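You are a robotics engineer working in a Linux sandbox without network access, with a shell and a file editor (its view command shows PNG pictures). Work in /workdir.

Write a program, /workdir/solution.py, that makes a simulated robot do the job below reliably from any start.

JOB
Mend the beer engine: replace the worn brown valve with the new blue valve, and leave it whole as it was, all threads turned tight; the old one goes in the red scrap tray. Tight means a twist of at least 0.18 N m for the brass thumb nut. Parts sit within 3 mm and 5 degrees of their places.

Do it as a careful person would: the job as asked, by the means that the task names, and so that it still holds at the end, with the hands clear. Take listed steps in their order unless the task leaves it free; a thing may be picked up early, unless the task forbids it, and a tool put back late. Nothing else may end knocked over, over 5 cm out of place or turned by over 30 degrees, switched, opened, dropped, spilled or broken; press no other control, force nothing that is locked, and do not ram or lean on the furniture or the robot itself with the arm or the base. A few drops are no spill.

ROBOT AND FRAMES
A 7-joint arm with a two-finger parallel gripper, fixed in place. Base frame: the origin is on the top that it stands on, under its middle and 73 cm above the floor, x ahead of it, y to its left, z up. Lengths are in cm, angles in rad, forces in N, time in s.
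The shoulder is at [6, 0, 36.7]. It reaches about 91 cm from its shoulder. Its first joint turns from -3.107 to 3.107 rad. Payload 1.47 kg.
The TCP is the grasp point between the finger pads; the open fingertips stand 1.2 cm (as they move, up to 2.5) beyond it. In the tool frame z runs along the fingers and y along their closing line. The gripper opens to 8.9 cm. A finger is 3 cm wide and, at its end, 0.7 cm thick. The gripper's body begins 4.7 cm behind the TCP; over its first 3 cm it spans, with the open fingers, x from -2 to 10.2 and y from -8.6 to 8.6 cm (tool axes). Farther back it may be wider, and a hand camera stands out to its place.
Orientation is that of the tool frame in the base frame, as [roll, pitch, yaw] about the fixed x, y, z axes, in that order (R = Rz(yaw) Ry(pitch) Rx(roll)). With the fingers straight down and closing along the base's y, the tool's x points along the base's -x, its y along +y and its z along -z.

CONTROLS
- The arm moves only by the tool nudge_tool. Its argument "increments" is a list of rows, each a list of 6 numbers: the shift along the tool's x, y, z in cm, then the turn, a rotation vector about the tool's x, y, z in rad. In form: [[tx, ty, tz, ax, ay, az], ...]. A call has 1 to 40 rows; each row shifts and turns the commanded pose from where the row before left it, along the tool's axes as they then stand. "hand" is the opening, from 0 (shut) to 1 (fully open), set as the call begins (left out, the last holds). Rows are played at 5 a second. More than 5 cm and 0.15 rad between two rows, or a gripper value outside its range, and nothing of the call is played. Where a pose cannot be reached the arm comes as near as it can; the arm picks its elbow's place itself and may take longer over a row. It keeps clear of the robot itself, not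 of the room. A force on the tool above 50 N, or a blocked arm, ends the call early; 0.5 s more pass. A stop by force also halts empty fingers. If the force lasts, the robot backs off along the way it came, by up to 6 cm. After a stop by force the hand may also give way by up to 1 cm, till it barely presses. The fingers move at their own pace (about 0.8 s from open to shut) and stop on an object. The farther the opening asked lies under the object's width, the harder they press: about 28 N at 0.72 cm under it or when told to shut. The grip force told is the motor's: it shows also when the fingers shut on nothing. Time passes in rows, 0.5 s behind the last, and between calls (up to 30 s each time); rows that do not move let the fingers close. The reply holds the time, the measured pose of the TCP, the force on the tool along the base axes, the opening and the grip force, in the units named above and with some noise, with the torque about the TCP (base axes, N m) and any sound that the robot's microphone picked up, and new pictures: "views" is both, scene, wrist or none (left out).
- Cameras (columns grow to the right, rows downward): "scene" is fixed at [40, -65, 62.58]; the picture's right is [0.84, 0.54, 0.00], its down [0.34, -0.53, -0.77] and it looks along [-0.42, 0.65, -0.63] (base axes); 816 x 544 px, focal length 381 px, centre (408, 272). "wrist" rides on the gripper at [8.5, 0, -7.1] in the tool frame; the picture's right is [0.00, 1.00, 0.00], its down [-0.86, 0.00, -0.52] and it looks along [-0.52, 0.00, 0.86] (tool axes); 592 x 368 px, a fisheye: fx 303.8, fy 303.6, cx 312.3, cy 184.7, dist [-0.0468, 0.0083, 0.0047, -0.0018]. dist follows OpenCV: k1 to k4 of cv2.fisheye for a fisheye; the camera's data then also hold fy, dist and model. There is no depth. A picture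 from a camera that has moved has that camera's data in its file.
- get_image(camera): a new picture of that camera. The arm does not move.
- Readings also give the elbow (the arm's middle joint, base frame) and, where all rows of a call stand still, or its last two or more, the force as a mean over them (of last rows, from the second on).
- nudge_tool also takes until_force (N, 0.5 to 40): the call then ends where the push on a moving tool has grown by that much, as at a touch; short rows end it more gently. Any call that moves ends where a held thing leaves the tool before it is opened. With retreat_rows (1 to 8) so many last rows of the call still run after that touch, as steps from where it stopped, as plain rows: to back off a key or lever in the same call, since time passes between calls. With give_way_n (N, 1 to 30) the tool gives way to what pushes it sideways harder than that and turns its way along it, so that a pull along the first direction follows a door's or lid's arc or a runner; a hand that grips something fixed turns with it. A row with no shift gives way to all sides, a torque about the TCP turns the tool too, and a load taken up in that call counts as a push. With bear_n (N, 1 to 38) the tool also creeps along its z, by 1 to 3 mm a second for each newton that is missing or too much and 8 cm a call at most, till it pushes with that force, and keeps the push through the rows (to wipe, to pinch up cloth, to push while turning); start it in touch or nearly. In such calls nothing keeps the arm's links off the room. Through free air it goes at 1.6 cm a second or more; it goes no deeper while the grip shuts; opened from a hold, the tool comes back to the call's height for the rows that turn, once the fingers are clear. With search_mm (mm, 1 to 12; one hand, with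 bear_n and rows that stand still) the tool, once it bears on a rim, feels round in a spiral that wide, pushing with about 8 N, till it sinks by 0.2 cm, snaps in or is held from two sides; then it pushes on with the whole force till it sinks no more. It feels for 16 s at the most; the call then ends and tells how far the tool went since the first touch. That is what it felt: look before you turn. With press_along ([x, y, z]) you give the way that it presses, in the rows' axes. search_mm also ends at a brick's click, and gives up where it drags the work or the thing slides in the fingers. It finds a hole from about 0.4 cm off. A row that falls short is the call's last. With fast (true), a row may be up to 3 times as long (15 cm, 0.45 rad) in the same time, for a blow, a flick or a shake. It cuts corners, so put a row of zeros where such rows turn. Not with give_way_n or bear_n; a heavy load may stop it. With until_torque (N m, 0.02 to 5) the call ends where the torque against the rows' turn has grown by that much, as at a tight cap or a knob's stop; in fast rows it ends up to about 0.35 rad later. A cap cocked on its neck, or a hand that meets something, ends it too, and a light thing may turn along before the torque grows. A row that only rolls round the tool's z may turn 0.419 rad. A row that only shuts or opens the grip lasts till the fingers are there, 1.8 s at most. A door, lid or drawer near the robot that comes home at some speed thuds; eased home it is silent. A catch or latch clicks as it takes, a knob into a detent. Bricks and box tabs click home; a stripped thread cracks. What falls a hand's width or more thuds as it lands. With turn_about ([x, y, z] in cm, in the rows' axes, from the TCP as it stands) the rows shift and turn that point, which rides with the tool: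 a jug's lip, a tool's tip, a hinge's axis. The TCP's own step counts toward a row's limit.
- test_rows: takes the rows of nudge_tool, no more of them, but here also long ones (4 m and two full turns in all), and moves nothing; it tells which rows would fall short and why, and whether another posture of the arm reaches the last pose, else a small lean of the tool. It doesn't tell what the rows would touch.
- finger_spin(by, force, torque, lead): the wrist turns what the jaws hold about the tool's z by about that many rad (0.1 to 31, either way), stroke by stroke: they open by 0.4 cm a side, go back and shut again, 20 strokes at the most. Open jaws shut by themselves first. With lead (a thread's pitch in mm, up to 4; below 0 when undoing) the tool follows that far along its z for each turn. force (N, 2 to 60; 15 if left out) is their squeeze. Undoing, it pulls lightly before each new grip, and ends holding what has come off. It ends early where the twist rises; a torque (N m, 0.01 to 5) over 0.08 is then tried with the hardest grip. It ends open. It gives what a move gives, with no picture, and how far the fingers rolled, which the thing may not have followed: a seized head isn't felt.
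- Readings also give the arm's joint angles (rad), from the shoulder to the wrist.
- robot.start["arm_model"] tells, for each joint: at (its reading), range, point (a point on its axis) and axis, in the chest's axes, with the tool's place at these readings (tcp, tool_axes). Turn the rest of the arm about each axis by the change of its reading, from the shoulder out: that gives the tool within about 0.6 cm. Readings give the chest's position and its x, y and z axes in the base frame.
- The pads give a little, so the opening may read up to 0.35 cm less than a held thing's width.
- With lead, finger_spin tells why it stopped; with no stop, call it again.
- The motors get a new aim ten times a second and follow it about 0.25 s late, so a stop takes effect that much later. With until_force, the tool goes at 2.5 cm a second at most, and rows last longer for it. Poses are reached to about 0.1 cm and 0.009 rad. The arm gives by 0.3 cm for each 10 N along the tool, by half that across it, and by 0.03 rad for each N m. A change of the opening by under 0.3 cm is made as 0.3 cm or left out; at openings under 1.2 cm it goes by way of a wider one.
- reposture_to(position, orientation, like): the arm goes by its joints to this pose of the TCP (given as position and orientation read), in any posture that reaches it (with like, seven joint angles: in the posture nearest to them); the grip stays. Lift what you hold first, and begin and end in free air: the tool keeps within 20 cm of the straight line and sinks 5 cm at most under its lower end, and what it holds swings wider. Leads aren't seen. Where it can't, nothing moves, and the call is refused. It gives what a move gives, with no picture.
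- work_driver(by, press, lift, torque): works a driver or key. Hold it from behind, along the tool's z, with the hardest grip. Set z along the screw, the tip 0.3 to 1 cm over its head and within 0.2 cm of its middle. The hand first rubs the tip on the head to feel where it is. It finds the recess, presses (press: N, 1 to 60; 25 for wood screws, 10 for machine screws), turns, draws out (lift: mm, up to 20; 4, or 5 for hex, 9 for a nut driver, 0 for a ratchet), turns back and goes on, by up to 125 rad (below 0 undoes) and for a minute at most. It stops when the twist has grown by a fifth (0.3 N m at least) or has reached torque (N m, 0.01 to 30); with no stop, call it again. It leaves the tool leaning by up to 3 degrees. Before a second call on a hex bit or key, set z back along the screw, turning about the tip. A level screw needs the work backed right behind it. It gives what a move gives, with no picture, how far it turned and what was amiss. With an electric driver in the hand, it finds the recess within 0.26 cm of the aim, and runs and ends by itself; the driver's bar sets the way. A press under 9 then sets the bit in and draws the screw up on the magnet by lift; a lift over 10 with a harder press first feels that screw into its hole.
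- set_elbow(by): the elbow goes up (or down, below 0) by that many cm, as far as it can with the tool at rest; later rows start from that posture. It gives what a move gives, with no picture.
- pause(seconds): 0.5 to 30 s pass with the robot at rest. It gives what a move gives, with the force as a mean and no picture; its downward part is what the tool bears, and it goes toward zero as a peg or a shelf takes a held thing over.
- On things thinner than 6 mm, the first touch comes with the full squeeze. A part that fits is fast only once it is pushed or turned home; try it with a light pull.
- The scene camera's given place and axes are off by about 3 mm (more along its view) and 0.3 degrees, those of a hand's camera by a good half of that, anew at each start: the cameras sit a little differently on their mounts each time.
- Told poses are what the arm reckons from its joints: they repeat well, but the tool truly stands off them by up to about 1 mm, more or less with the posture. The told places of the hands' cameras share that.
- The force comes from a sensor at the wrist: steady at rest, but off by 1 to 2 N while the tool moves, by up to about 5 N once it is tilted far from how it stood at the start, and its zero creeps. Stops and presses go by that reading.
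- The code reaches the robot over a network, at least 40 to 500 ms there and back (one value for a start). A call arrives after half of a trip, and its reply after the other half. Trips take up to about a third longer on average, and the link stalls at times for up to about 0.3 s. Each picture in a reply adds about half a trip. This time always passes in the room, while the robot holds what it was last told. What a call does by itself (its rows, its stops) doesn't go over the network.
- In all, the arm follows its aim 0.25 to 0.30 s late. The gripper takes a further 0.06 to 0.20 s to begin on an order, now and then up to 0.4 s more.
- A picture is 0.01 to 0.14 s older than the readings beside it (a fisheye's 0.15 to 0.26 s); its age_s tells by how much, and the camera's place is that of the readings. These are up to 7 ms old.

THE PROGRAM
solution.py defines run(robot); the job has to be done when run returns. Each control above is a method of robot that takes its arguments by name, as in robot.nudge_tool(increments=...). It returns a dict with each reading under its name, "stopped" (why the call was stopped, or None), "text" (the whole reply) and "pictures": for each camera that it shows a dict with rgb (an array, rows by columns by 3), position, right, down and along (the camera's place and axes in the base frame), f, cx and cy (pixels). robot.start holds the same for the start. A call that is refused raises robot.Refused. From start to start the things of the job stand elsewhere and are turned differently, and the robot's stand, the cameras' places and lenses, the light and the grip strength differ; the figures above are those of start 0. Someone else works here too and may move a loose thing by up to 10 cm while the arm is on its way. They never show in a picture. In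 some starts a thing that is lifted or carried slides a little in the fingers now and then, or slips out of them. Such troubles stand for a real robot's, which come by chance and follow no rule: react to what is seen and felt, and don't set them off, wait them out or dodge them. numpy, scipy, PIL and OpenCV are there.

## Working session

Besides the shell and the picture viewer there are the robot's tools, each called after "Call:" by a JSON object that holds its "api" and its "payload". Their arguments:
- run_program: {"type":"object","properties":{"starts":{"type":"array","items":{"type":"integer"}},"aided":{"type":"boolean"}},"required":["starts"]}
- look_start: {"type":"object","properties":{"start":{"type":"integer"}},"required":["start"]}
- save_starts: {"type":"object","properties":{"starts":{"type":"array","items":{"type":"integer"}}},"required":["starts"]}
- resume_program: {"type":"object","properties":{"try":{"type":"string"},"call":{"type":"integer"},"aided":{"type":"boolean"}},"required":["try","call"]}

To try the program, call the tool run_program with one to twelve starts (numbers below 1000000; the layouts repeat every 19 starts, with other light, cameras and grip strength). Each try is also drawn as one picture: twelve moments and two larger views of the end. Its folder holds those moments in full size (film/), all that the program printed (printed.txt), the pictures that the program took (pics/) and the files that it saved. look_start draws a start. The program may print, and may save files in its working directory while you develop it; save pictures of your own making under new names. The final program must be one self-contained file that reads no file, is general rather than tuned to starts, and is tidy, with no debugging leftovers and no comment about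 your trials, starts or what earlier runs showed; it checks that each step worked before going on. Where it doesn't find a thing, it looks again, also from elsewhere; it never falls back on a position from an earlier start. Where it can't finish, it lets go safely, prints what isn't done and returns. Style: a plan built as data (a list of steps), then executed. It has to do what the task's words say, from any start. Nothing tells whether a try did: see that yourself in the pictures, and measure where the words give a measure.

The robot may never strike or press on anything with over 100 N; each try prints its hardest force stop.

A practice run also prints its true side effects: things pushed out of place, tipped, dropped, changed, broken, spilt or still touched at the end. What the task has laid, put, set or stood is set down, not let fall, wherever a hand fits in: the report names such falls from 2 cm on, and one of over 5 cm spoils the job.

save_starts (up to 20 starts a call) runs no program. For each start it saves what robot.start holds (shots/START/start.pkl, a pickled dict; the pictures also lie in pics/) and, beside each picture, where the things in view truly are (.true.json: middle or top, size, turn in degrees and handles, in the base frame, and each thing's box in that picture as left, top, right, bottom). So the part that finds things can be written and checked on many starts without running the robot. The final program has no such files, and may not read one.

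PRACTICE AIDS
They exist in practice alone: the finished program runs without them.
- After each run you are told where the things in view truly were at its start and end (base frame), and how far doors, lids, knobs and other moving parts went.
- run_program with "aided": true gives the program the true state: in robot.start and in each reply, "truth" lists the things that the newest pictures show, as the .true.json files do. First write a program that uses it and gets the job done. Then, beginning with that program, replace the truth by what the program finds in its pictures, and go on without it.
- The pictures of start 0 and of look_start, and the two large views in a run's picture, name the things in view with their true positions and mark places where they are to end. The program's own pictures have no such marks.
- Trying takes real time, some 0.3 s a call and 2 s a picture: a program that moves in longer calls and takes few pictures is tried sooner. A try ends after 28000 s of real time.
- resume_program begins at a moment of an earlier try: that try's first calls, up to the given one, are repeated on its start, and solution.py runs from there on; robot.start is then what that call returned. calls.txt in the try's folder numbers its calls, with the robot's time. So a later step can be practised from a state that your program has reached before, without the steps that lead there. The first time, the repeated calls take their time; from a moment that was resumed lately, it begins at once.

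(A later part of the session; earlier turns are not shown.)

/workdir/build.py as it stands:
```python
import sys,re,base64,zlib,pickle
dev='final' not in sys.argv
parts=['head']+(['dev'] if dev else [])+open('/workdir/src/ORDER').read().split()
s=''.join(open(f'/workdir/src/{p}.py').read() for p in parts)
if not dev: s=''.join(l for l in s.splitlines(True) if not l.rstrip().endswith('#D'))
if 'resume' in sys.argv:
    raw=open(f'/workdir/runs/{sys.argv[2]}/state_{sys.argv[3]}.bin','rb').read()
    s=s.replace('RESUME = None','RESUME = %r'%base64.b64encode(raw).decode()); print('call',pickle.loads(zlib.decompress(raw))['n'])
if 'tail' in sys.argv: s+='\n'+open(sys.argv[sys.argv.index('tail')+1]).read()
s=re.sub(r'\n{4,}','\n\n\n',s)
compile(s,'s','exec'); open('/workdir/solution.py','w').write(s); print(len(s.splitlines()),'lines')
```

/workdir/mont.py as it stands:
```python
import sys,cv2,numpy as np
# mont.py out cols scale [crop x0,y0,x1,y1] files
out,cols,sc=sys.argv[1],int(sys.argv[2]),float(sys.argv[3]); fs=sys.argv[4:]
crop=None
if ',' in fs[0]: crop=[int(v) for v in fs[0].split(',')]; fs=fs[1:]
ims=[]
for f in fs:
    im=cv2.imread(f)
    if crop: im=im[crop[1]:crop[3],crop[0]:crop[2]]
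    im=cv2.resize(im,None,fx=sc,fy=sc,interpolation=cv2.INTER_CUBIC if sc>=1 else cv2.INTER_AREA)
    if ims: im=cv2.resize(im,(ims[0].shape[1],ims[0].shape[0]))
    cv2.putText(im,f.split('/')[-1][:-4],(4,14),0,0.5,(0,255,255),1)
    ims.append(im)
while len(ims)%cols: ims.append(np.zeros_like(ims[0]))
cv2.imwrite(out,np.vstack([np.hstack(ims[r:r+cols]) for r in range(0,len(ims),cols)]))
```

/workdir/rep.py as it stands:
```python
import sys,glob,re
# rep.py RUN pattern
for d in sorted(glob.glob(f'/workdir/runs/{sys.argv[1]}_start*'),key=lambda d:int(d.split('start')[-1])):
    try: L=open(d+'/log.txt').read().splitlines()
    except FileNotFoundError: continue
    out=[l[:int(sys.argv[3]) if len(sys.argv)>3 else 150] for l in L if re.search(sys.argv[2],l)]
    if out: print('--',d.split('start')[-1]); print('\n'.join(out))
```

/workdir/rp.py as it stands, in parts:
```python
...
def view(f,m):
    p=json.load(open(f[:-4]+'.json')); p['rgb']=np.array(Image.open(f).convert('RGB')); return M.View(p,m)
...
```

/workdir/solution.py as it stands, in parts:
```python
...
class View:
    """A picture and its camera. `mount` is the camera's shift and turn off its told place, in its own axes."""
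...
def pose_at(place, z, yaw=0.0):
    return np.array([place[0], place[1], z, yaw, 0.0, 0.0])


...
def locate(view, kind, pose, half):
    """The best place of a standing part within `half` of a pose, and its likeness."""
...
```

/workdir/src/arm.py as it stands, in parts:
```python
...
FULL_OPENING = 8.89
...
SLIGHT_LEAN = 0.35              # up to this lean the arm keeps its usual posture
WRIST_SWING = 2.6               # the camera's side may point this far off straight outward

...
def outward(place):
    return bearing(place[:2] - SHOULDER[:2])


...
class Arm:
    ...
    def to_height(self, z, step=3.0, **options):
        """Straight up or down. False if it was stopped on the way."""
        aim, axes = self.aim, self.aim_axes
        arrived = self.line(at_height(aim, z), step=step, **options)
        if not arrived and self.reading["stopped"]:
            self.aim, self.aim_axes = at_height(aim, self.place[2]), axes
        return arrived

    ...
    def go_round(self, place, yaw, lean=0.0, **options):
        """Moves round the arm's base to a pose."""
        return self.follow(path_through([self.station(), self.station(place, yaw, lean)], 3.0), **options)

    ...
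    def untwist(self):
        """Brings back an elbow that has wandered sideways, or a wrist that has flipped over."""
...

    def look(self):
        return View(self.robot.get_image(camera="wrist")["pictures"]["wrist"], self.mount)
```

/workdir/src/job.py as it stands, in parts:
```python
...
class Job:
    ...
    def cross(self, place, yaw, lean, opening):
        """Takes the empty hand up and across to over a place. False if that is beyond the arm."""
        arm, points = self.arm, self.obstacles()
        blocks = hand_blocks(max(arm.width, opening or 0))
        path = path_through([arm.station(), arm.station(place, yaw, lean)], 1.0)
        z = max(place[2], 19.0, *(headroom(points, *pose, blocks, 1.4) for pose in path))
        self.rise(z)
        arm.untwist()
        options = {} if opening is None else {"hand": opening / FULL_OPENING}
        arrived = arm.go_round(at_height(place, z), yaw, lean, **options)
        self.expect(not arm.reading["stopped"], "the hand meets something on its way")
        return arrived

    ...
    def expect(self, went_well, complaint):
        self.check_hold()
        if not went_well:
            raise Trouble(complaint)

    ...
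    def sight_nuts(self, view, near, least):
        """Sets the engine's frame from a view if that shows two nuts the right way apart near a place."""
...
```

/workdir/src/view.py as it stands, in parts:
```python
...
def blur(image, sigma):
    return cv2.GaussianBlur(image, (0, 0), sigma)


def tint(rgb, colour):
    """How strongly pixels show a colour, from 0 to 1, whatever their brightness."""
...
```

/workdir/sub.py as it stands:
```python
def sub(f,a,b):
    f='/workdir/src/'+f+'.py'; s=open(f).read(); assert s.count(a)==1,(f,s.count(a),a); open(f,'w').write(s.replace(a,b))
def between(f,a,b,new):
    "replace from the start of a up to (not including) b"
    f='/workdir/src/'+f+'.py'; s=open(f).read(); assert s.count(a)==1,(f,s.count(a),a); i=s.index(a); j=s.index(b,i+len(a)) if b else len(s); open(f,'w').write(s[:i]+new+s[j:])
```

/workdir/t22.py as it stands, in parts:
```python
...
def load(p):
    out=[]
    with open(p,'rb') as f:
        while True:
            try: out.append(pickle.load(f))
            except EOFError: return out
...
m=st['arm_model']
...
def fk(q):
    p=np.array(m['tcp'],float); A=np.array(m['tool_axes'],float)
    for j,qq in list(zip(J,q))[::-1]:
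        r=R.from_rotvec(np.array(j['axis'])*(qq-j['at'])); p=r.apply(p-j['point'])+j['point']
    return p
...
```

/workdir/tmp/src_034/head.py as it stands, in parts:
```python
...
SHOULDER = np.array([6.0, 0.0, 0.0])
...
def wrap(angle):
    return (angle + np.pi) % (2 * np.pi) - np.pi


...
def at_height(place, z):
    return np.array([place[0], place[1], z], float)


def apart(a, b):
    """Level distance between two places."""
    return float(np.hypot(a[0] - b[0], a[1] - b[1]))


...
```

```bash
cd /workdir && python3 - <<'EOF'
s=open('t22.py').read()
s=s.replace("""    for j,qq in list(zip(J,q))[::-1]:
        r=R.from_rotvec(np.array(j['axis'])*(qq-j['at'])); p=r.apply(p-j['point'])+j['point']""","""    for k in range(6,-1,-1):
        r=R.from_rotvec(np.array(m['axis'][k])*(q[k]-m['at'][k])); p=r.apply(p-m['point'][k])+m['point'][k]""")
open('t22.py','w').write(s)
EOF
python3 t22.py; python3 mont.py tmp/m1.png 2 1 runs/035_start118/pics/669_wrist.png runs/035_start118/pics/618_wrist.png; grep -n "def likeness" -A32 src/fit.py; grep -n "def locate" -A22 src/fit.py
```

```text
0 0.5 550 sink max 0.7 side max 0.3
0.5 0.8 155 sink max 2.9 side max 1.5
0.8 1.1 54 sink max 5.1 side max 2.9
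1.1 1.5 12 sink max 7.1 side max 4.4
1.5 2 11 sink max 10.0 side max 8.3
2 4 11 sink max 10.3 side max 16.6
wrist flips [[0.7, 2.6, 0.0, 24.2, 27.0], [0.5, 2.6, -0.0, 19.9, 27.0], [0.6, 2.8, -0.0, 22.2, 27.0], [0.5, 2.6, 0.1, 20.3, 27.0], [1.4, 2.4, -0.0, 20.0, 27.0], [1.5, 2.1, 2.3, 23.1, 27.0]]
95:def likeness(view, kind, pose, shifts=np.zeros((1, 3)), grain=1):
96-    """For each shift of the pose, how much of the part's outline and colour the picture shows there: 0 to 1."""
97-    if is_patch(kind, pose):
98-        return patch_likeness(view, kind, pose, shifts, grain)
99-    points, along = outline(kind, pose, view.eye)
100-    if not kind.more_rings and kind.body:
101-        _, spread = np.unique(view.project(placed(points, pose)) // (3 * grain), axis=0, return_index=True)
102-        points, along = points[spread], along[spread]
103-    pixels, normals = edge_normals(view, placed(points, pose) + shifts[:, None], along @ axes_of(pose).T)
104-    edges = sample(view.edges(grain), pixels)
105-    nx, ny = normals[..., 0], normals[..., 1]
106-    agree = (edges[..., 0] * (nx * nx - ny * ny) + edges[..., 1] * 2 * nx * ny) * view.inside(pixels)
107-    score = np.maximum(agree, -0.3).mean(1)
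108-    if kind.paint:
109-        colour, radius, z = kind.paint
110-        if not stands(pose):
111-            radius, z = 0.4 * kind.radius, kind.height * (1 + axes_of(pose)[2, 2]) / 2
112-        band = placed(radius * heading(np.arange(12) * np.pi / 6) + z * UP, pose)
113-        score *= np.clip(0.3 + 1.4 * painted(view, colour, band + shifts[:, None]).mean(1), 0, 1)
114-    if kind.clear and not kind.more_rings:
115-        score = 0.6 * score + 0.5 * patch_likeness(view, kind, pose, shifts, grain)
116-    return score
117-
118-
119-def edge_misses(view, kind, pose, reach, free):
120-    """For the outline's points: pixels to the nearest edge, its strength, and how the pose's free numbers move them."""
121-    view = view.greenness if is_patch(kind, pose) else view
122-    points, along = outline(kind, pose, view.eye, is_patch(kind, pose))
123-    pixels, normals = edge_normals(view, placed(points, pose), along @ axes_of(pose).T)
124-    offsets = np.arange(-reach - 1, reach + 1.01, 0.25)
125-    profile = sample(view.soft, pixels[:, None] + offsets[:, None] * normals[:, None])
126-    slope = np.linalg.norm(ndimage.gaussian_filter1d(profile, 2.0, axis=1, order=1, mode="nearest"), axis=-1)
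127-    inner = slope[:, 1:-1]
159:def locate(view, kind, pose, half):
160-    """The best place of a standing part within `half` of a pose, and its likeness."""
161-    step = 1.5 / view.scale(pose[:3] + kind.height * UP)
162-    shifts = lattice([0, 0], half, step).reshape(-1, 3)
163-    scores = np.concatenate([likeness(view, kind, pose, some) for some in batches(shifts)])
164-    pose = pose + np.r_[shifts[scores.argmax()], 0, 0, 0]
165-    pose = refine([view], kind, pose, [0.5, 0.5, 0, 0.2 if kind.slab else 0, 0, 0])
166-    return pose, float(likeness(view, kind, pose)[0])
167-
168-
169:def locate_turned(view, kind, pose, half):
170-    """Like `locate`, for a part that may also have been turned."""
171-    if not kind.slab:
172-        return locate(view, kind, pose, half)
173-    turned = [pose + [0, 0, 0, yaw, 0, 0] for yaw in np.arange(-np.pi / 2, np.pi / 2, np.pi / 36)]
174-    shifts = lattice([0, 0], half, max(half / 8, 0.15)).reshape(-1, 3)
175-    return locate(view, kind, max(turned, key=lambda each: likeness(view, kind, each, shifts).max()), half)
176-
177-
178-def sightings(view, kind, centre, half):
179-    """Where the picture shows a standing thing of a coloured kind: (pose, likeness) for each patch of its colour."""
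180-    colour, _, z = kind.paint
181-    step = kind.radius / 5
182-    points = lattice(centre, half, step, z)
183-    shown = blur(tint(view.colours(points), colour), 3.0)
184-    peaks = np.argwhere((shown == ndimage.maximum_filter(shown, 11)) & (shown > 0.2))
185-    peaks = sorted(map(tuple, peaks), key=lambda cell: -shown[cell])[:6]
186-    return [locate_turned(view, kind, pose_at(points[cell], 0), max(kind.radius * 0.7, 2.0)) for cell in peaks]
187-
188-
189-def resting(kind, place, axes):
190-    """The pose of a part that rests on a place with its middle over it."""
191-    pose = pose_of(np.zeros(3), axes)
```

View /workdir/tmp/m1.png

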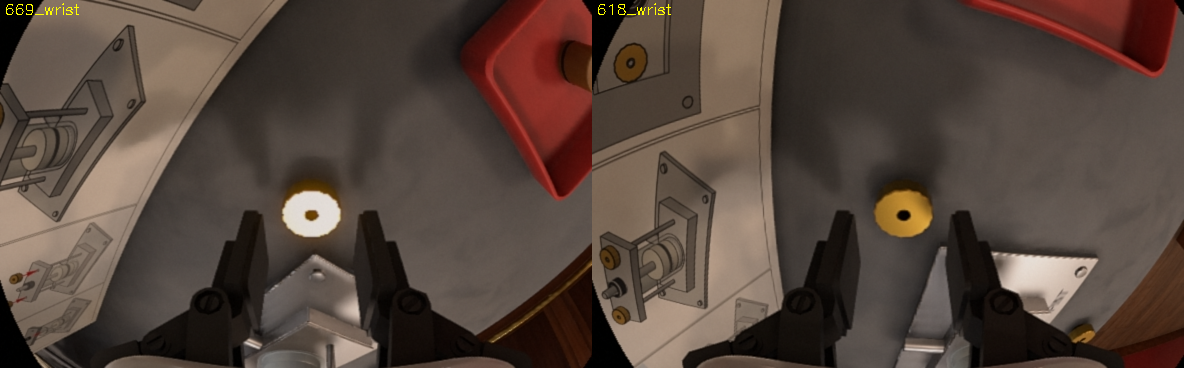

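```bash
cd /workdir && grep -n "def tint" -B1 -A28 src/view.py src/fit.py | cut -d- -f3- | cut -c1-150; sed -n 1,72p src/parts.py; grep -n "untwist\|painted(" src/*.py; python3 - <<'EOF'
from PIL import Image; import numpy as np
a=np.array(Image.open('/workdir/runs/035_start118/pics/669_wrist.png').convert('RGB')); print(a[214,290:335:5].tolist(), a.max((0,1)))
EOF
```

```text
src/view.py:17:def tint(rgb, colour):
    """How strongly pixels show a colour, from 0 to 1, whatever their brightness."""
    r, g, b = np.moveaxis(rgb, -1, 0)
    top = np.maximum(np.maximum(r, g), b) + 0.04
    if colour == "brass":
        value = (np.minimum(r, g) - b - 0.7 * np.maximum(0.72 * r - g, 0) - 2 * np.maximum(g - 1.05 * r, 0)) / top * 2.2
    elif colour == "brown":
        value = np.minimum(2.0 * (r - b), 12.0 * (g - 0.85 * b - 0.15 * r)) / top
    elif colour == "blue":
        value = ((b - r) / top - 0.2) * 3.0 * (b > g)
    else:
        value = ((r - g) / top - 0.3) * 4.0 * (g - b < 0.35 * (r - b))
    return np.clip(value, 0, 1).astype(np.float32)


class View:
    """A picture and its camera. `mount` is the camera's shift and turn off its told place, in its own axes."""

    def __init__(self, picture, mount=None):
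        self.picture = picture
        self.rgb = picture["rgb"].astype(np.float32) / 255
        self.remount(np.zeros(6) if mount is None else mount)
        self.soft, self._edges = blur(self.rgb, 0.6), {}

    def remount(self, mount):
        told = np.array([self.picture[name] for name in ("right", "down", "along")], float)
        self.mount = mount
        self.eye = np.array(self.picture["position"], float) + mount[:3] @ told
        self.axes = turn(mount[3:]).T @ told

# ---------------------------------------------------------------- the parts

@dataclass(frozen=True)
class Kind:
    """What a part is like. Heights count from its foot."""
    height: float
    radius: float               # of its footprint
    width: float = 0.0          # between the jaws
    grip: float = 0.0           # height of the TCP when it is held
    opening: float = 0.0        # of the jaws on the way to it
    squeeze: float = 0.0        # opening asked for in holding it
    home: float = 0.0           # height of its foot in the engine
    free: float = 0.0           # height of its foot once it is clear of its seat
    body: tuple = ()            # the cylinders that it is made of: (radius, from z, to z)
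    slab: tuple = ()            # a block that it is made of: (half length, half width, top)
    rings: tuple = ()           # round edges that show well when it stands: (x, radius, z)
    flanks: tuple = ()          # the cylinders' sides that show well then: (radius, from z, to z)
    more_rings: tuple = ()      # its other round edges
    rests: tuple = (0.0,)       # the tilts at which it can come to rest
    on_side: float = np.pi / 2  # its tilt when it is laid down
    clear: bool = False         # lying down, it shows only as a greenish patch
    paint: tuple = ()           # a coloured band on top: (colour, radius, z)

    @property
    def bulk(self):
        return self.slab[0] if self.slab else self.radius

    @property
    def size(self):
        return max(self.height, 2 * self.bulk)

    @property
    def whole(self):
        """The same with every edge in its outline, for making it out however it lies."""
        return replace(self, rings=self.rings + self.more_rings, flanks=self.body, more_rings=())


NUT = Kind(height=1.5, radius=1.4, width=2.77, grip=2.68, opening=3.8, squeeze=2.45, home=11.4, free=13.3,
           body=((0.68, 0, 0.5), (1.38, 0.5, 1.5)), rings=((0, 1.36, 1.5), (0, 0.33, 1.5)),
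           more_rings=((0, 1.36, 0.5), (0, 0.68, 0.5), (0, 0.68, 0), (0, 0.33, 0)),
           rests=(0.0, np.pi / 2, np.pi, 0.66), paint=("brass", 0.85, 1.5))
PLATE = Kind(height=2.4, radius=2.8, width=5.6, grip=2.4, opening=7.0, squeeze=5.0, home=10.2, free=15.1,
             body=((1.27, 1.2, 2.4),), slab=(6.0, 2.8, 1.2),
             rings=((0, 1.27, 2.4), (0, 0.67, 2.4), (0, 1.27, 1.2), (ROD_X, 0.38, 1.2), (-ROD_X, 0.38, 1.2)),
             more_rings=((0, 0.67, 0), (ROD_X, 0.38, 0), (-ROD_X, 0.38, 0)), rests=(0.0, np.pi / 2, np.pi))
PISTON = Kind(height=11.5, radius=2.35, width=1.2, grip=10.0, opening=3.2, squeeze=0.0, home=2.9, free=10.9,
              body=((2.35, 0, 2.6), (0.6, 2.6, 11.5)), rings=((0, 0.55, 11.5), (0, 2.35, 2.6)),
              flanks=((0.6, 4.0, 11.2),), more_rings=((0, 2.35, 0), (0, 2.35, 1.05), (0, 2.35, 1.55)),
              rests=(0.0, 0.25, 0.75, 1.76), on_side=1.76)
BARREL = Kind(height=8.0, radius=2.8, width=5.6, grip=6.8, opening=7.2, squeeze=5.0, home=2.2, free=3.7,
              body=((2.8, 0, 8.0),), rings=((0, 2.8, 8.0), (0, 2.4, 8.0)), flanks=((2.8, 1.0, 7.5),),
              more_rings=((0, 2.8, 0), (0, 2.4, 0)), rests=(0.0, 0.3, np.pi / 2), clear=True)
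NEW_VALVE = Kind(height=2.4, radius=1.2, width=2.36, grip=3.5, opening=3.6, squeeze=0.0, home=2.0, free=3.6,
                 body=((1.19, 0, 2.4),), rings=((0, 1.19, 2.4), (0, 0.74, 2.4)), flanks=((1.19, 0.9, 2.3),),
                 more_rings=((0, 1.19, 0), (0, 1.19, 0.33), (0, 1.19, 0.55)), rests=(0.0, np.pi / 2, np.pi),
                 paint=("blue", 0.96, 2.4))
OLD_VALVE = replace(NEW_VALVE, paint=("brown", 0.96, 2.4))
VALVES = (OLD_VALVE, NEW_VALVE)
TRAY = Kind(height=2.8, radius=5.0, slab=(6.0, 5.0, 2.8), paint=("red", 3.0, 1.5))
TRAY_FLOOR = 0.4


@dataclass(eq=False)
class Thing:
    """A loose thing. `pose` is None while it is in the hand or lost; `last` is where it was before that."""
    name: str
    kind: Kind
    pose: np.ndarray = None
    last: np.ndarray = None
    failed: tuple = ()          # grips that did not get hold of it: (place, axes)

src/arm.py:211:    def untwist(self):
src/fit.py:80:def painted(view, colour, points):
src/fit.py:113:        score *= np.clip(0.3 + 1.4 * painted(view, colour, band + shifts[:, None]).mean(1), 0, 1)
src/job.py:134:        arm.untwist()
src/job.py:233:        arm.untwist()
src/job.py:315:            places = places[sum(painted(view, kind.paint[0], around).mean(1) > 0.25 for view in views) >= 2]
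[[225, 219, 208], [224, 217, 210], [226, 221, 215], [149, 120, 72], [104, 64, 0], [107, 64, 8], [225, 217, 210], [226, 219, 213], [227, 221, 216]] [230 222 217]
```

```bash
cd /workdir && sed -n 76,94p src/fit.py; sed -n 44,75p src/view.py; cat sub.py; grep -n "def engine_guesses" -A24 src/*.py | cut -d- -f3- | cut -c1-140
```

```text
    tangents = unit(view.project(points + 0.02 * along) - pixels)
    return pixels, np.stack([-tangents[..., 1], tangents[..., 0]], -1)


def painted(view, colour, points):
    """How strongly the picture shows a colour at points; brass may glare white."""
    rgb = view.colours(points)
    return np.maximum(tint(rgb, colour), 0.5 * (rgb[..., :2].min(-1) > 0.93) * (colour == "brass"))


def patch_likeness(view, kind, pose, shifts, grain):
    """For each shift of a clear part's pose, how much of its rim is greener within than without."""
    centre, view = middle(kind, pose), view.greenness
    rim = placed(outline(kind, pose, view.eye, rim_only=True)[0][::3], pose) - centre
    inner, outer = (view.project(centre + shifts[:, None] + (1 + 0.06 * side * (1 + grain)) * rim) for side in (-1, 1))
    step = sample(view.soft, inner)[..., 0] - sample(view.soft, outer)[..., 0]
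    return 0.8 * (np.clip(10 * step, -0.5, 1) * view.inside(outer)).mean(1)


        self.eye = np.array(self.picture["position"], float) + mount[:3] @ told
        self.axes = turn(mount[3:]).T @ told

    def project(self, points):
        lens = self.picture
        x, y, z = np.moveaxis((points - self.eye) @ self.axes.T, -1, 0)
        if "dist" in lens:
            off = np.maximum(np.hypot(x, y), 1e-9)
            angle = np.minimum(np.arctan2(off, z), 1.4)
            scale = angle * np.polyval([*lens["dist"][::-1], 1.0], angle * angle) / off
        else:
            scale = 1 / np.maximum(z, 1e-3)
        return np.stack([lens["cx"] + lens["f"] * x * scale,
                         lens["cy"] + lens.get("fy", lens["f"]) * y * scale], -1)

    def inside(self, pixels, border=3):
        rows, columns = self.rgb.shape[:2]
        u, v = pixels[..., 0], pixels[..., 1]
        shown = (u > border) & (u < columns - 1 - border) & (v > border) & (v < rows - 1 - border)
        if "dist" in self.picture:
            shown &= np.hypot(u - self.picture["cx"], v - self.picture["cy"]) < 0.95 * self.picture["f"]
        return shown

    def colours(self, points):
        return sample(self.rgb, self.project(points))

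    def scale(self, point):
        """Pixels per cm at a point."""
        return self.picture["f"] / np.linalg.norm(point - self.eye)

    @cached_property
    def greenness(self):
def sub(f,a,b):
    f='/workdir/src/'+f+'.py'; s=open(f).read(); assert s.count(a)==1,(f,s.count(a),a); open(f,'w').write(s.replace(a,b))
def between(f,a,b,new):
    "replace from the start of a up to (not including) b"
    f='/workdir/src/'+f+'.py'; s=open(f).read(); assert s.count(a)==1,(f,s.count(a),a); i=s.index(a); j=s.index(b,i+len(a)) if b else len(s); open(f,'w').write(s[:i]+new+s[j:])
src/view.py:93:def engine_guesses(views, centre, half, count=3):
    """Likely places of the engine, best first, as (place, yaw): two brass spots with the dark gland between."""
    step = 0.33
    points = lattice(centre, half, step, NUT_TOP - 0.5)
    best, turns = np.zeros(points.shape[:2]), np.zeros(points.shape[:2])
    for view in views:
        pixels = view.project(points)
        rgb = sample(blur(view.rgb, 0.7), pixels)
        brass = tint(rgb, "brass")
        spots = np.sqrt(np.clip(blur(brass, 0.6 / step) - blur(brass, 2.0 / step), 0, 1)) * view.inside(pixels)
        light = np.log(rgb.mean(-1) + 0.03)
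        dark = np.clip(blur(light, 2.0 / step) - blur(light, 0.7 / step), 0, 0.3)
        for yaw in np.arange(0, np.pi, np.pi / 36):
            arm = heading(yaw)[:2] * ROD_X / step
            ends = [ndimage.shift(spots, side * arm, order=1) for side in (1, -1)]
            score = np.minimum(*ends) * (0.15 + dark) * np.clip(1 - 1.5 * spots, 0, 1)
            turns[score > best] = yaw
            best = np.maximum(best, score)
    guesses = []
    for _ in range(count):
        cell = np.unravel_index(np.argmax(best), best.shape)
        guesses.append((at_height(points[cell], 0), turns[cell]))
        best[np.linalg.norm(points - points[cell], axis=-1) < 6] = 0
    return guesses
```

```bash
cd /workdir && python3 - <<'EOF'
from PIL import Image; import numpy as np, glob
for d in sorted(glob.glob('runs/03[45]_start*')):
    fs=sorted(glob.glob(d+'/pics/*wrist.png'))[::4]
    o=[]
    for f in fs:
        a=np.array(Image.open(f).convert('RGB'))[...,:2]/255
        w=a.max((0,1)); 
        o.append((w.min(),(a.min(-1)>0.93).mean(),(a>0.93*np.maximum(w,0.8)).all(-1).mean()))
    o=np.array(o)
    if len(o): print(d[5:],len(o),'white %.2f %.2f %.2f'%tuple(np.percentile(o[:,0],[0,50,100])),'old %.3f %.3f new %.3f %.3f'%(o[:,1].mean(),o[:,1].max(),o[:,2].mean(),o[:,2].max()))
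EOF
```

```text
034_start107 19 white 0.70 0.84 1.00 old 0.001 0.014 new 0.001 0.014
034_start108 20 white 0.73 0.95 1.00 old 0.004 0.018 new 0.006 0.020
034_start109 20 white 0.77 1.00 1.00 old 0.009 0.030 new 0.009 0.030
034_start110 19 white 0.75 1.00 1.00 old 0.010 0.066 new 0.011 0.066
034_start111 19 white 0.59 0.85 1.00 old 0.000 0.003 new 0.001 0.007
034_start112 15 white 0.55 0.96 1.00 old 0.000 0.002 new 0.001 0.002
034_start113 24 white 0.72 0.94 1.00 old 0.003 0.025 new 0.006 0.030
034_start114 22 white 0.78 0.94 1.00 old 0.007 0.042 new 0.009 0.042
034_start115 19 white 0.71 0.87 1.00 old 0.000 0.001 new 0.001 0.005
034_start116 19 white 0.84 0.98 1.00 old 0.015 0.056 new 0.018 0.057
034_start117 20 white 0.92 1.00 1.00 old 0.021 0.144 new 0.023 0.144
034_start118 31 white 0.74 0.90 1.00 old 0.004 0.034 new 0.021 0.056
035_start108 21 white 0.81 0.97 1.00 old 0.007 0.031 new 0.008 0.031
035_start112 27 white 0.59 0.91 1.00 old 0.001 0.009 new 0.002 0.009
035_start113 24 white 0.67 0.95 1.00 old 0.006 0.025 new 0.009 0.030
035_start118 35 white 0.79 0.91 1.00 old 0.005 0.062 new 0.017 0.064
035_start50 27 white 0.72 0.95 1.00 old 0.005 0.051 new 0.009 0.051
035_start51 21 white 0.45 0.71 0.78 old 0.000 0.000 new 0.000 0.003
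035_start52 21 white 0.79 1.00 1.00 old 0.012 0.047 new 0.013 0.047
035_start53 26 white 0.67 0.93 1.00 old 0.002 0.026 new 0.004 0.026
035_start54 21 white 0.73 1.00 1.00 old 0.013 0.050 new 0.014 0.050
035_start55 24 white 0.83 0.94 1.00 old 0.007 0.058 new 0.016 0.058
035_start56 23 white 0.72 1.00 1.00 old 0.016 0.060 new 0.018 0.060
035_start57 22 white 0.81 1.00 1.00 old 0.022 0.060 new 0.022 0.060
```

```bash
cd /workdir && cat > e4.py <<'EOF'
from sub import *
sub('fit','''    return np.maximum(tint(rgb, colour), 0.5 * (rgb[..., :2].min(-1) > 0.93) * (colour == "brass"))''',
'''    return np.maximum(tint(rgb, colour), 0.5 * (rgb > 0.93 * view.white)[..., :2].all(-1) * (colour == "brass"))''')
sub('view','''        self.soft, self._edges = blur(self.rgb, 0.6), {}
''','''        self.soft, self._edges = blur(self.rgb, 0.6), {}
        self.white = np.maximum(self.rgb.max((0, 1)), 0.8)
''')
between('arm','    def untwist(self):','    def look(self):','''    def untwist(self):
        """Brings back an elbow that has wandered sideways, or a wrist that has flipped over. False if it is stopped.

        The tool sinks and swings about in this, the more the greater the twist, so it goes up first."""
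        joints = self.reading["joint angles"]
        twist = max(abs(joints[2]), abs(joints[4]) * (abs(joints[4]) > 1.5))
        if twist < 0.25 or apart(self.aim, SHOULDER) < 24 or abs(self.lean) > SLIGHT_LEAN:
            return True
        z = min(self.aim[2] + np.interp(twist, [0.4, 1.0, 1.4], [0, 5, 16]), OVER_ALL)
        if z > self.aim[2] + 0.5 and not self.to_height(z) and self.reading["stopped"]:
            return False
        azimuth, joints = outward(self.aim), self.reading["joint angles"]
        like = [azimuth, joints[1], 0.0, joints[3], 0.0, abs(joints[5]), float(wrap(azimuth - self.yaw))]
        orientation = Rotation.from_matrix(self.aim_axes).as_euler("xyz").tolist()
        with suppress(self.robot.Refused):
            self.reading = self.robot.reposture_to(position=self.aim.tolist(), orientation=orientation, like=like)
        if self.reading["stopped"]:
            self.aim, self.aim_axes = self.place, self.axes
        return not self.reading["stopped"]

''')
sub('arm','''WRIST_SWING = 2.6 ''','''OVER_ALL = 35.0                 # from this height the tool may sink by 5 cm anywhere over the bench
WRIST_SWING = 2.6 ''')
sub('job','''        arm.untwist()
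        options = {} if opening is None else {"hand": opening / FULL_OPENING}
        arrived = arm.go_round(at_height(place, z), yaw, lean, **options)
''','''        options = {} if opening is None else {"hand": opening / FULL_OPENING}
        arrived = arm.untwist() and arm.go_round(at_height(place, z), yaw, lean, **options)
''')
sub('job','''        arm.untwist()
        if not self.sight_nuts(''','''        self.expect(arm.untwist(), "the hand meets something on its way")
        if not self.sight_nuts(''')
EOF
python3 e4.py && sed -n 74,92p src/view.py; grep -l "force on the tool passed" runs/0[23]*/log.txt | while read f; do echo $f; grep -B1 "force on the tool passed" $f | cut -c1-150; done | tail -40
```

```text
    @cached_property
    def greenness(self):
        """The same view in grey, bright where it is greener than usual."""
        r, g, b = np.moveaxis(np.log(blur(self.rgb, 1.6) + 0.02), -1, 0)
        green = g - (r + b) / 2
        grey = 255 * np.clip(0.3 + 6 * (green - np.median(green)), 0.1, 0.7)
        return View({**self.picture, "rgb": np.dstack([grey] * 3)}, self.mount)

    def edges(self, grain):
        """For each pixel the edge's direction, as a doubled angle, with a length that levels off at 1."""
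        if grain not in self._edges:
            soft = blur(np.sqrt(self.rgb + 0.01), grain)
            gx, gy = (cv2.Sobel(soft, cv2.CV_32F, dx, 1 - dx) / 8 for dx in (1, 0))
            xx, yy, xy = (gx * gx).mean(-1), (gy * gy).mean(-1), (gx * gy).mean(-1)
            floor = max((0.006 / grain) ** 2, 4 * float(np.median(xx + yy)))
            self._edges[grain] = np.stack([xx - yy, 2 * xy], -1) / (xx + yy + floor)[..., None]
        return self._edges[grain]

runs/027_start10/log.txt
638 950s on 5 True [0.60 -0.40 1.80] -0.01 [38.65 -4.26 14.19] T(0.06 -0.04 z11.6 t0 y-153.0)
640 953s !! stopped in row 10: the force on the tool passed its limit at 50 N (the readings are from after the stop); the commanded pose is now the me
runs/035_start118/log.txt
808 1274s grip near nut 2.19 -0.86 0.00
810 1276s !! stopped: the force on the tool passed its limit at 81 N (the readings are from after the stop); the commanded pose is now the measured on
```

```bash
cd /workdir && ls runs/034_start108; cat runs/034_start108/printed.txt; awk '$4=="reposture_to"{printf "%s:%.1f ", $1, $2-p} {p=$2}' runs/034_start108/calls.txt; echo; tail -2 runs/034_start108/calls.txt; python3 build.py && python3 - <<'EOF'
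import re,sys,numpy as np,json,pickle
sys.path.insert(0,'/workdir')
import solution as S
from PIL import Image
for n in (669,699,618):
    j=json.load(open(f'/workdir/runs/035_start118/pics/{n}_wrist.json')); j['rgb']=np.array(Image.open(f'/workdir/runs/035_start118/pics/{n}_wrist.png').convert('RGB'))
    print(S.locate(S.View(j),S.NUT,S.pose_at([47.5,14.0],0),1.5))
EOF
```

```text
calls.txt
film
film.png
pics
printed.txt
solution.py
The beer engine is mended.
26:5.6 94:2.3 352:1.3 616:1.4 708:4.1 770:1.2 
892 1385.9 s nudge_tool
893 1387.4 s nudge_tool
2024 lines
(array([47.66294081, 14.22878015,  0.        ,  0.        ,  0.        ,
        0.        ]), 0.9351111154468441)
(array([47.60500741, 14.3025609 ,  0.        ,  0.        ,  0.        ,
        0.        ]), 0.9275802415151231)
(array([47.74616445, 14.21075386,  0.        ,  0.        ,  0.        ,
        0.        ]), 0.926340672836572)
```

```bash
cd /workdir
cat > solution.py <<'EOF'
def run(robot):
    print(robot.start["text"][:700])
EOF
```

```text
(no output)
```

Call:
{"api": "resume_program", "payload": {"try": "034_start108", "call": 708}}

```text
start 108: the program ran to its end; ended at 1173 s after 0 calls; force stops 1, the hardest at 50 N; side effects: none; picture: runs/036_start108/film.png
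truly, at the start (base frame, cm): blue valve middle [15.3, 36.4, 1.2], turned 161.0 degrees; clear barrel middle [20.7, 28.8, 6.2], turned 45.0 degrees; piston middle [20.7, 28.8, 8.7], turned 45.0 degrees; top plate middle [20.7, 28.8, 11.4], turned 45.0 degrees; brass thumb nut middle [17.5, 25.5, 12.1], turned 45.0 degrees; brass thumb nut middle [24.0, 32.0, 12.1], turned 45.0 degrees; scrap tray top [38.0, 51.1, 0.4], turned 45.0 degrees; leaflet middle [3.1, 43.2, 13.3], turned 46.0 degrees
truly, at the end (base frame, cm): clear barrel middle [20.8, 28.9, 6.2], turned 45.0 degrees; piston middle [20.7, 28.9, 8.7], turned 44.0 degrees; top plate middle [20.8, 28.8, 11.4], turned 45.0 degrees; brass thumb nut middle [17.5, 25.5, 12.2], turned -50.0 degrees; brass thumb nut middle [24.0, 32.0, 12.2], turned -51.0 degrees; worn brown valve middle [38.0, 51.1, 1.6], turned 32.0 degrees; scrap tray top [38.0, 51.1, 0.4], turned 45.0 degrees; leaflet middle [3.1, 43.2, 13.3], turned 46.0 degrees; red scrap tray middle [38.0, 51.1, 1.4], turned 45.0 degrees
clock: 1172.9
position: [17.44, 25.53, 19.0]
orientation: [3.138, 0.002, -1.152]
wrist_force: [0.4, -0.7, 0.2]
ft_torque: [0.08, 0.04, 0.0]
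width: 3.84
grasp_force: 0.0
joint angles: [1.11, -0.415, 0.042, 2.883, 0.033, 0.674, 2.276]
elbow: [2.69, -6.21, 65.59]
chest position: [-0.0, 0.02, 36.69]
chest axes: [[1.0, 0.0, 0.0], [0.0, 1.0, 0.0], [0.0, 0.0, 1.0]]
stops so far: 1, the hardest at 50 N
```

```bash
cd /workdir && awk '$1>=340 && $1<=708{printf "%s%.1f ", ($4=="get_image"?"\n["$1"]":($4=="reposture_to"?"R":"")), $2-p} {p=$2}' runs/034_start108/calls.txt | fold -w 220 | head -70; echo; ls runs/036_start108
```

```text
0.9 1.1 0.9 1.3 6.1 1.1 3.7 0.9 1.5 1.1 
[350]0.2 1.7 R1.3 1.9 0.9 3.5 1.1 
[357]0.2 1.1 2.8 1.1 
[361]0.1 1.3 1.1 1.1 1.1 1.1 1.8 
[368]0.2 2.8 6.5 1.1 1.1 1.1 1.1 1.1 
[376]0.1 1.1 2.0 0.9 1.1 1.1 1.1 1.1 1.1 2.7 1.4 0.9 1.3 1.1 1.1 
[391]0.2 1.3 1.7 0.9 2.1 1.1 1.1 1.1 1.1 1.1 
[401]0.1 1.1 2.9 1.1 1.1 1.1 1.1 1.1 
[409]0.2 1.2 1.1 1.1 1.1 1.1 1.3 
[416]0.2 2.6 8.7 2.1 1.1 1.1 1.1 1.1 1.1 
[425]0.2 1.0 1.4 0.9 1.1 1.1 1.1 1.1 1.1 5.6 
[435]0.2 1.0 1.1 1.1 1.1 1.1 1.1 1.7 
[443]0.2 1.0 1.1 1.1 1.1 1.1 1.1 2.0 
[451]0.2 1.0 1.1 1.1 1.1 1.1 1.1 2.0 
[459]0.2 1.0 1.1 1.1 1.1 1.1 1.1 3.3 2.5 2.4 0.9 1.3 1.1 1.1 
[473]0.1 1.1 2.3 0.8 5.8 1.1 1.1 1.1 1.1 1.1 
[483]0.2 1.2 2.3 1.1 1.1 1.1 1.1 1.1 
[491]0.2 1.2 1.1 1.1 1.1 1.1 1.8 
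[498]0.2 3.6 7.9 1.1 1.1 1.1 1.1 
[505]0.2 1.0 1.4 0.9 1.1 1.1 1.1 1.1 1.1 3.5 0.9 1.1 1.1 1.1 1.1 1.1 5.9 2.3 1.1 1.1 1.1 1.1 
[527]0.2 1.0 3.3 0.9 6.1 1.1 1.1 1.1 
[535]0.2 1.0 1.9 1.1 1.1 1.1 1.1 1.1 
[543]0.2 1.2 1.1 1.1 1.1 1.1 1.3 
[550]0.1 6.4 8.7 2.5 1.1 1.1 1.1 
[557]0.2 1.0 1.4 0.9 1.1 1.1 1.1 1.2 1.1 2.5 1.3 3.9 1.3 3.1 1.1 1.5 4.4 1.0 3.2 1.1 1.5 3.9 1.8 1.0 1.3 3.1 1.1 1.0 1.5 4.4 1.6 3.1 1.1 1.7 4.7 1.1 3.1 1.1 1.3 4.3 1.6 3.3 1.1 1.1 1.1 1.5 4.1 1.6 3.2 1.1 1.1 1.1 1.1 1.1
 1.3 3.9 1.1 1.1 0.9 R1.4 1.5 0.9 6.0 1.1 
[621]0.2 1.1 1.8 1.1 1.1 1.1 1.1 1.1 
[629]0.2 1.2 1.1 1.1 1.1 1.1 1.5 
[636]0.2 6.2 8.7 1.3 1.1 1.1 1.1 
[643]0.1 1.1 1.4 0.9 1.1 1.1 1.1 1.1 1.1 2.7 1.4 3.9 1.6 3.1 1.1 1.1 1.1 1.1 1.1 1.7 3.9 1.1 3.1 1.1 1.1 1.1 1.1 1.1 1.3 4.3 1.9 0.9 1.3 3.1 1.1 1.1 1.5 4.7 1.7 3.1 1.1 1.1 3.9 1.1 3.1 1.1 1.1 1.5 3.9 1.8 3.1 1.1 1.1 1.1
 1.1 1.5 4.3 1.4 3.4 1.0 1.4 3.9 1.3 1.1 0.9 R4.1 
calls.txt
film
film.png
printed.txt
solution.py
```

```bash
cd /workdir && cat > solution.py <<'EOF'
def run(robot):
    print(robot.start["text"].splitlines()[-1])
EOF
```

```text
(no output)
```

Call:
{"api": "resume_program", "payload": {"try": "034_start108", "call": 557}}

```text
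start 108: the program ran to its end; ended at 897 s after 0 calls; force stops 1, the hardest at 50 N; side effects: engine nut is still touched; picture: runs/037_start108/film.png
truly, at the start (base frame, cm): blue valve middle [15.3, 36.4, 1.2], turned 161.0 degrees; clear barrel middle [20.7, 28.8, 6.2], turned 45.0 degrees; piston middle [20.7, 28.8, 8.7], turned 45.0 degrees; top plate middle [20.7, 28.8, 11.4], turned 45.0 degrees; brass thumb nut middle [17.5, 25.5, 12.1], turned 45.0 degrees; brass thumb nut middle [24.0, 32.0, 12.1], turned 45.0 degrees; scrap tray top [38.0, 51.1, 0.4], turned 45.0 degrees; leaflet middle [3.1, 43.2, 13.3], turned 46.0 degrees
truly, at the end (base frame, cm): clear barrel middle [20.8, 28.9, 6.2], turned 45.0 degrees; piston middle [20.7, 28.9, 8.7], turned 44.0 degrees; top plate middle [20.8, 28.8, 11.4], turned 45.0 degrees; brass thumb nut middle [20.7, 42.7, 0.8], turned 12.0 degrees; brass thumb nut middle [24.0, 32.0, 15.6], turned -104.0 degrees; worn brown valve middle [38.0, 51.1, 1.6], turned 32.0 degrees; scrap tray top [38.0, 51.1, 0.4], turned 45.0 degrees; leaflet middle [3.1, 43.2, 13.3], turned 46.0 degrees; red scrap tray middle [38.0, 51.1, 1.4], turned 45.0 degrees
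taken
```

Call:
{"api": "resume_program", "payload": {"try": "034_start108", "call": 330}}

```text
start 108: the program ran to its end; ended at 569 s after 0 calls; force stops 0; side effects: engine valve is still touched; picture: runs/038_start108/film.png
truly, at the start (base frame, cm): blue valve middle [15.3, 36.4, 1.2], turned 161.0 degrees; clear barrel middle [20.7, 28.8, 6.2], turned 45.0 degrees; piston middle [20.7, 28.8, 8.7], turned 45.0 degrees; top plate middle [20.7, 28.8, 11.4], turned 45.0 degrees; brass thumb nut middle [17.5, 25.5, 12.1], turned 45.0 degrees; brass thumb nut middle [24.0, 32.0, 12.1], turned 45.0 degrees; scrap tray top [38.0, 51.1, 0.4], turned 45.0 degrees; leaflet middle [3.1, 43.2, 13.3], turned 46.0 degrees
truly, at the end (base frame, cm): blue valve middle [20.8, 28.8, 7.3], turned -95.0 degrees; clear barrel middle [30.2, 42.2, 4.0], turned 45.0 degrees; piston middle [31.7, 24.9, 5.8], turned 45.0 degrees; top plate middle [37.9, 37.3, 1.2], turned 45.0 degrees; brass thumb nut middle [20.7, 42.7, 0.8], turned 12.0 degrees; brass thumb nut middle [26.7, 19.8, 0.8], turned 19.0 degrees; worn brown valve middle [38.0, 51.1, 1.6], turned 32.0 degrees; scrap tray top [38.0, 51.1, 0.4], turned 45.0 degrees; leaflet middle [3.1, 43.2, 13.3], turned 46.0 degrees; red scrap tray middle [38.0, 51.1, 1.4], turned 45.0 degrees
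chest axes: [[1.0, 0.0, 0.0], [0.0, 1.0, 0.0], [0.0, 0.0, 1.0]]
```

```bash
cd /workdir; awk '$1>=20 && $1<=345{printf "%s%.1f ", ($4=="get_image"?"\n["$1"]":($4=="reposture_to"?"R":"")), $2-p} {p=$2}' runs/034_start108/calls.txt | tail -12
```

```text
[248]0.2 1.4 2.8 6.3 0.9 0.9 
[254]0.2 1.4 2.1 1.3 1.1 1.9 1.7 1.3 
[262]0.2 3.4 0.9 4.9 1.1 1.1 1.1 1.1 1.1 
[271]0.2 1.0 1.9 1.1 1.1 1.1 1.1 1.1 
[279]0.2 1.2 1.1 1.1 1.1 1.1 1.3 
[286]0.2 1.6 5.2 8.7 1.5 1.0 0.9 
[293]0.1 1.5 2.3 1.3 1.0 2.1 1.1 1.3 
[301]0.2 3.9 0.9 5.8 1.1 1.1 1.1 
[308]0.1 1.1 1.9 1.1 1.1 1.1 1.1 1.1 
[316]0.2 1.2 1.1 1.1 1.1 1.1 1.3 
[323]0.1 4.8 3.5 1.1 1.1 1.1 
[329]0.2 1.0 1.8 0.9 1.1 1.1 1.1 1.1 1.1 2.1 3.3 0.9 1.1 0.9 1.3 6.1 1.1 
```

Call:
{"api": "resume_program", "payload": {"try": "034_start108", "call": 349}}

```text
start 108: the program ran to its end; ended at 602 s after 0 calls; force stops 1, the hardest at 50 N; side effects: none; picture: runs/039_start108/film.png
truly, at the start (base frame, cm): blue valve middle [15.3, 36.4, 1.2], turned 161.0 degrees; clear barrel middle [20.7, 28.8, 6.2], turned 45.0 degrees; piston middle [20.7, 28.8, 8.7], turned 45.0 degrees; top plate middle [20.7, 28.8, 11.4], turned 45.0 degrees; brass thumb nut middle [17.5, 25.5, 12.1], turned 45.0 degrees; brass thumb nut middle [24.0, 32.0, 12.1], turned 45.0 degrees; scrap tray top [38.0, 51.1, 0.4], turned 45.0 degrees; leaflet middle [3.1, 43.2, 13.3], turned 46.0 degrees
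truly, at the end (base frame, cm): blue valve middle [20.8, 28.8, 3.2], turned -95.0 degrees; clear barrel middle [30.2, 42.2, 4.0], turned 45.0 degrees; piston middle [31.7, 24.9, 5.8], turned 45.0 degrees; top plate middle [37.9, 37.3, 1.2], turned 45.0 degrees; brass thumb nut middle [20.7, 42.7, 0.8], turned 12.0 degrees; brass thumb nut middle [26.7, 19.8, 0.8], turned 19.0 degrees; worn brown valve middle [38.0, 51.1, 1.6], turned 32.0 degrees; scrap tray top [38.0, 51.1, 0.4], turned 45.0 degrees; leaflet middle [3.1, 43.2, 13.3], turned 46.0 degrees; red scrap tray middle [38.0, 51.1, 1.4], turned 45.0 degrees
stops so far: 1, the hardest at 50 N
```

```bash
cd /workdir; cat > t23.py <<'EOF'
import pickle,glob,numpy as np,sys
def load(p):
    out=[]
    with open(p,'rb') as f:
        while True:
            try: out.append(pickle.load(f))
            except EOFError: return out
for d in sorted(glob.glob('runs/03[35]_start*')):
    L=load(d+'/log.pkl'); o=[]
    for r in L:
        u=r['call'][1].get('until_force',0)
        if u in (22,34,40) and r['call'][1]['increments'][0][2]>0:
            o.append('%d: rows %d F %.0f z %.2f %s'%(u,len(r['call'][1]['increments']),np.linalg.norm(r['wrist_force']),r['position'][2],(r['stopped'] or '')[:75] if d.endswith('108') else bool(r['stopped'])))
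    print(d[5:],' | '.join(o))
EOF
python3 t23.py | cut -c1-260; python3 rep.py 035 'pressed' 100 | grep -v '^--' | cut -d' ' -f3-9
```

```text
033_start38 
033_start39 22: rows 23 F 1 z 5.54 True | 34: rows 35 F 2 z 6.81 True
033_start40 22: rows 23 F 1 z 5.54 True | 34: rows 35 F 1 z 6.85 True
033_start41 22: rows 23 F 2 z 5.49 True | 34: rows 35 F 6 z 6.83 True
033_start42 22: rows 23 F 1 z 5.46 True | 34: rows 35 F 3 z 6.85 True
033_start43 22: rows 23 F 1 z 5.51 True | 34: rows 35 F 4 z 6.91 True
033_start44 22: rows 23 F 2 z 5.47 True | 34: rows 35 F 3 z 6.85 True
033_start45 22: rows 23 F 1 z 5.53 True | 34: rows 35 F 1 z 6.83 True
033_start46 22: rows 23 F 1 z 5.46 True | 34: rows 35 F 2 z 6.80 True
033_start47 22: rows 23 F 1 z 5.43 True | 34: rows 35 F 2 z 6.83 True
033_start48 22: rows 23 F 1 z 5.52 True | 34: rows 35 F 3 z 6.80 True
033_start49 22: rows 23 F 1 z 5.46 True | 34: rows 35 F 7 z 6.85 True
035_start108 22: rows 23 F 1 z 5.46 stopped in row 14: the force on the tool changed by as much as was asked; t | 34: rows 35 F 2 z 6.84 stopped in row 27: the force on the tool changed by as much as was asked; t
035_start112 22: rows 23 F 1 z 5.50 True | 34: rows 35 F 3 z 6.85 True
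035_start113 22: rows 23 F 1 z 5.47 True | 34: rows 35 F 2 z 6.80 True
035_start118 22: rows 23 F 1 z 5.43 True | 34: rows 35 F 2 z 6.84 True
035_start50 22: rows 23 F 1 z 5.60 True | 34: rows 35 F 2 z 6.81 True
035_start51 22: rows 23 F 1 z 6.08 True | 34: rows 35 F 2 z 7.41 True | 40: rows 36 F 3 z 6.83 True
035_start52 22: rows 23 F 6 z 5.76 True | 34: rows 35 F 2 z 6.82 True
035_start53 22: rows 23 F 2 z 5.51 True | 34: rows 35 F 2 z 6.81 True
035_start54 22: rows 23 F 1 z 5.76 True | 34: rows 35 F 2 z 6.82 True
035_start55 22: rows 23 F 1 z 5.49 True | 34: rows 35 F 2 z 6.82 True
035_start56 22: rows 23 F 1 z 5.50 True | 34: rows 35 F 3 z 6.83 True
035_start57 22: rows 23 F 1 z 5.48 True | 34: rows 35 F 2 z 6.87 True
pressed 34 -0.08 [0.00 -0.20 0.20] T(-0.03
pressed 34 0.50 [-0.20 -0.20 0.50] T(-0.02
pressed 40 -0.09 [-0.30 0.10 0.10] T(-0.02
pressed 34 -0.12 [0.10 0.30 0.20] T(0.11
pressed 34 -0.12 [0.30 -0.80 -0.10] T(-0.02
pressed 34 -0.09 [-0.40 -0.30 -0.20] T(-0.00
pressed 34 -0.10 [0.20 -0.30 0.40] T(0.05
pressed 34 -0.08 [0.10 0.40 0.10] T(0.03
pressed 34 -0.07 [-0.40 -0.80 1.00] T(0.03
pressed 34 -0.09 [0.40 -0.60 0.20] T(-0.07
pressed 34 -0.07 [0.10 -1.50 1.40] T(0.07
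pressed 34 -0.10 [-0.40 0.10 0.10] T(0.02
pressed 34 -0.10 [0.40 0.20 -0.10] T(0.04
```

```bash
cd /workdir && python3 build.py resume 035_start118 14
```

```text
call 808
2024 lines
```

Call:
{"api": "resume_program", "payload": {"try": "035_start118", "call": 808, "aided": true}}

```text
start 118: the program ran to its end; ended at 1608 s after 260 calls; force stops 0; side effects: none; picture: runs/040_start118/film.png
truly, at the start (base frame, cm): blue valve middle [51.0, 2.3, 1.2], turned -24.0 degrees; clear barrel middle [35.0, 5.7, 6.2], turned 0.0 degrees; piston middle [35.0, 5.7, 8.7], turned 0.0 degrees; top plate middle [35.0, 5.7, 11.4], turned 0.0 degrees; brass thumb nut middle [30.4, 5.7, 12.1], turned 0.0 degrees; brass thumb nut middle [39.6, 5.7, 12.1], turned 0.0 degrees; scrap tray top [63.0, 9.2, 0.4], turned 0.0 degrees; leaflet middle [41.8, 30.6, 13.3], turned -1.0 degrees
truly, at the end (base frame, cm): clear barrel middle [35.1, 5.7, 6.2], turned 60.0 degrees; piston middle [35.1, 5.7, 8.7], turned -1.0 degrees; top plate middle [35.1, 5.6, 11.4], turned 0.0 degrees; brass thumb nut middle [30.4, 5.7, 12.2], turned -166.0 degrees; brass thumb nut middle [39.6, 5.7, 12.2], turned -33.0 degrees; worn brown valve middle [63.0, 9.1, 1.6], turned -11.0 degrees; scrap tray top [63.0, 9.2, 0.4], turned 0.0 degrees; leaflet middle [41.8, 30.6, 13.3], turned -1.0 degrees; red scrap tray middle [63.0, 9.2, 1.4], turned 0.0 degrees
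The beer engine is mended.
```

```bash
cd /workdir && python3 build.py final && python3 lint.py; awk 'length>120' solution.py | wc -l; grep -n "#D\|note(\|truth\|pickle\|open(" solution.py | head; rm -rf tmp/src_041 && cp -r src tmp/src_041 && cp solution.py tmp/final_041.py
```

```text
1931 lines
unused top []
0
```

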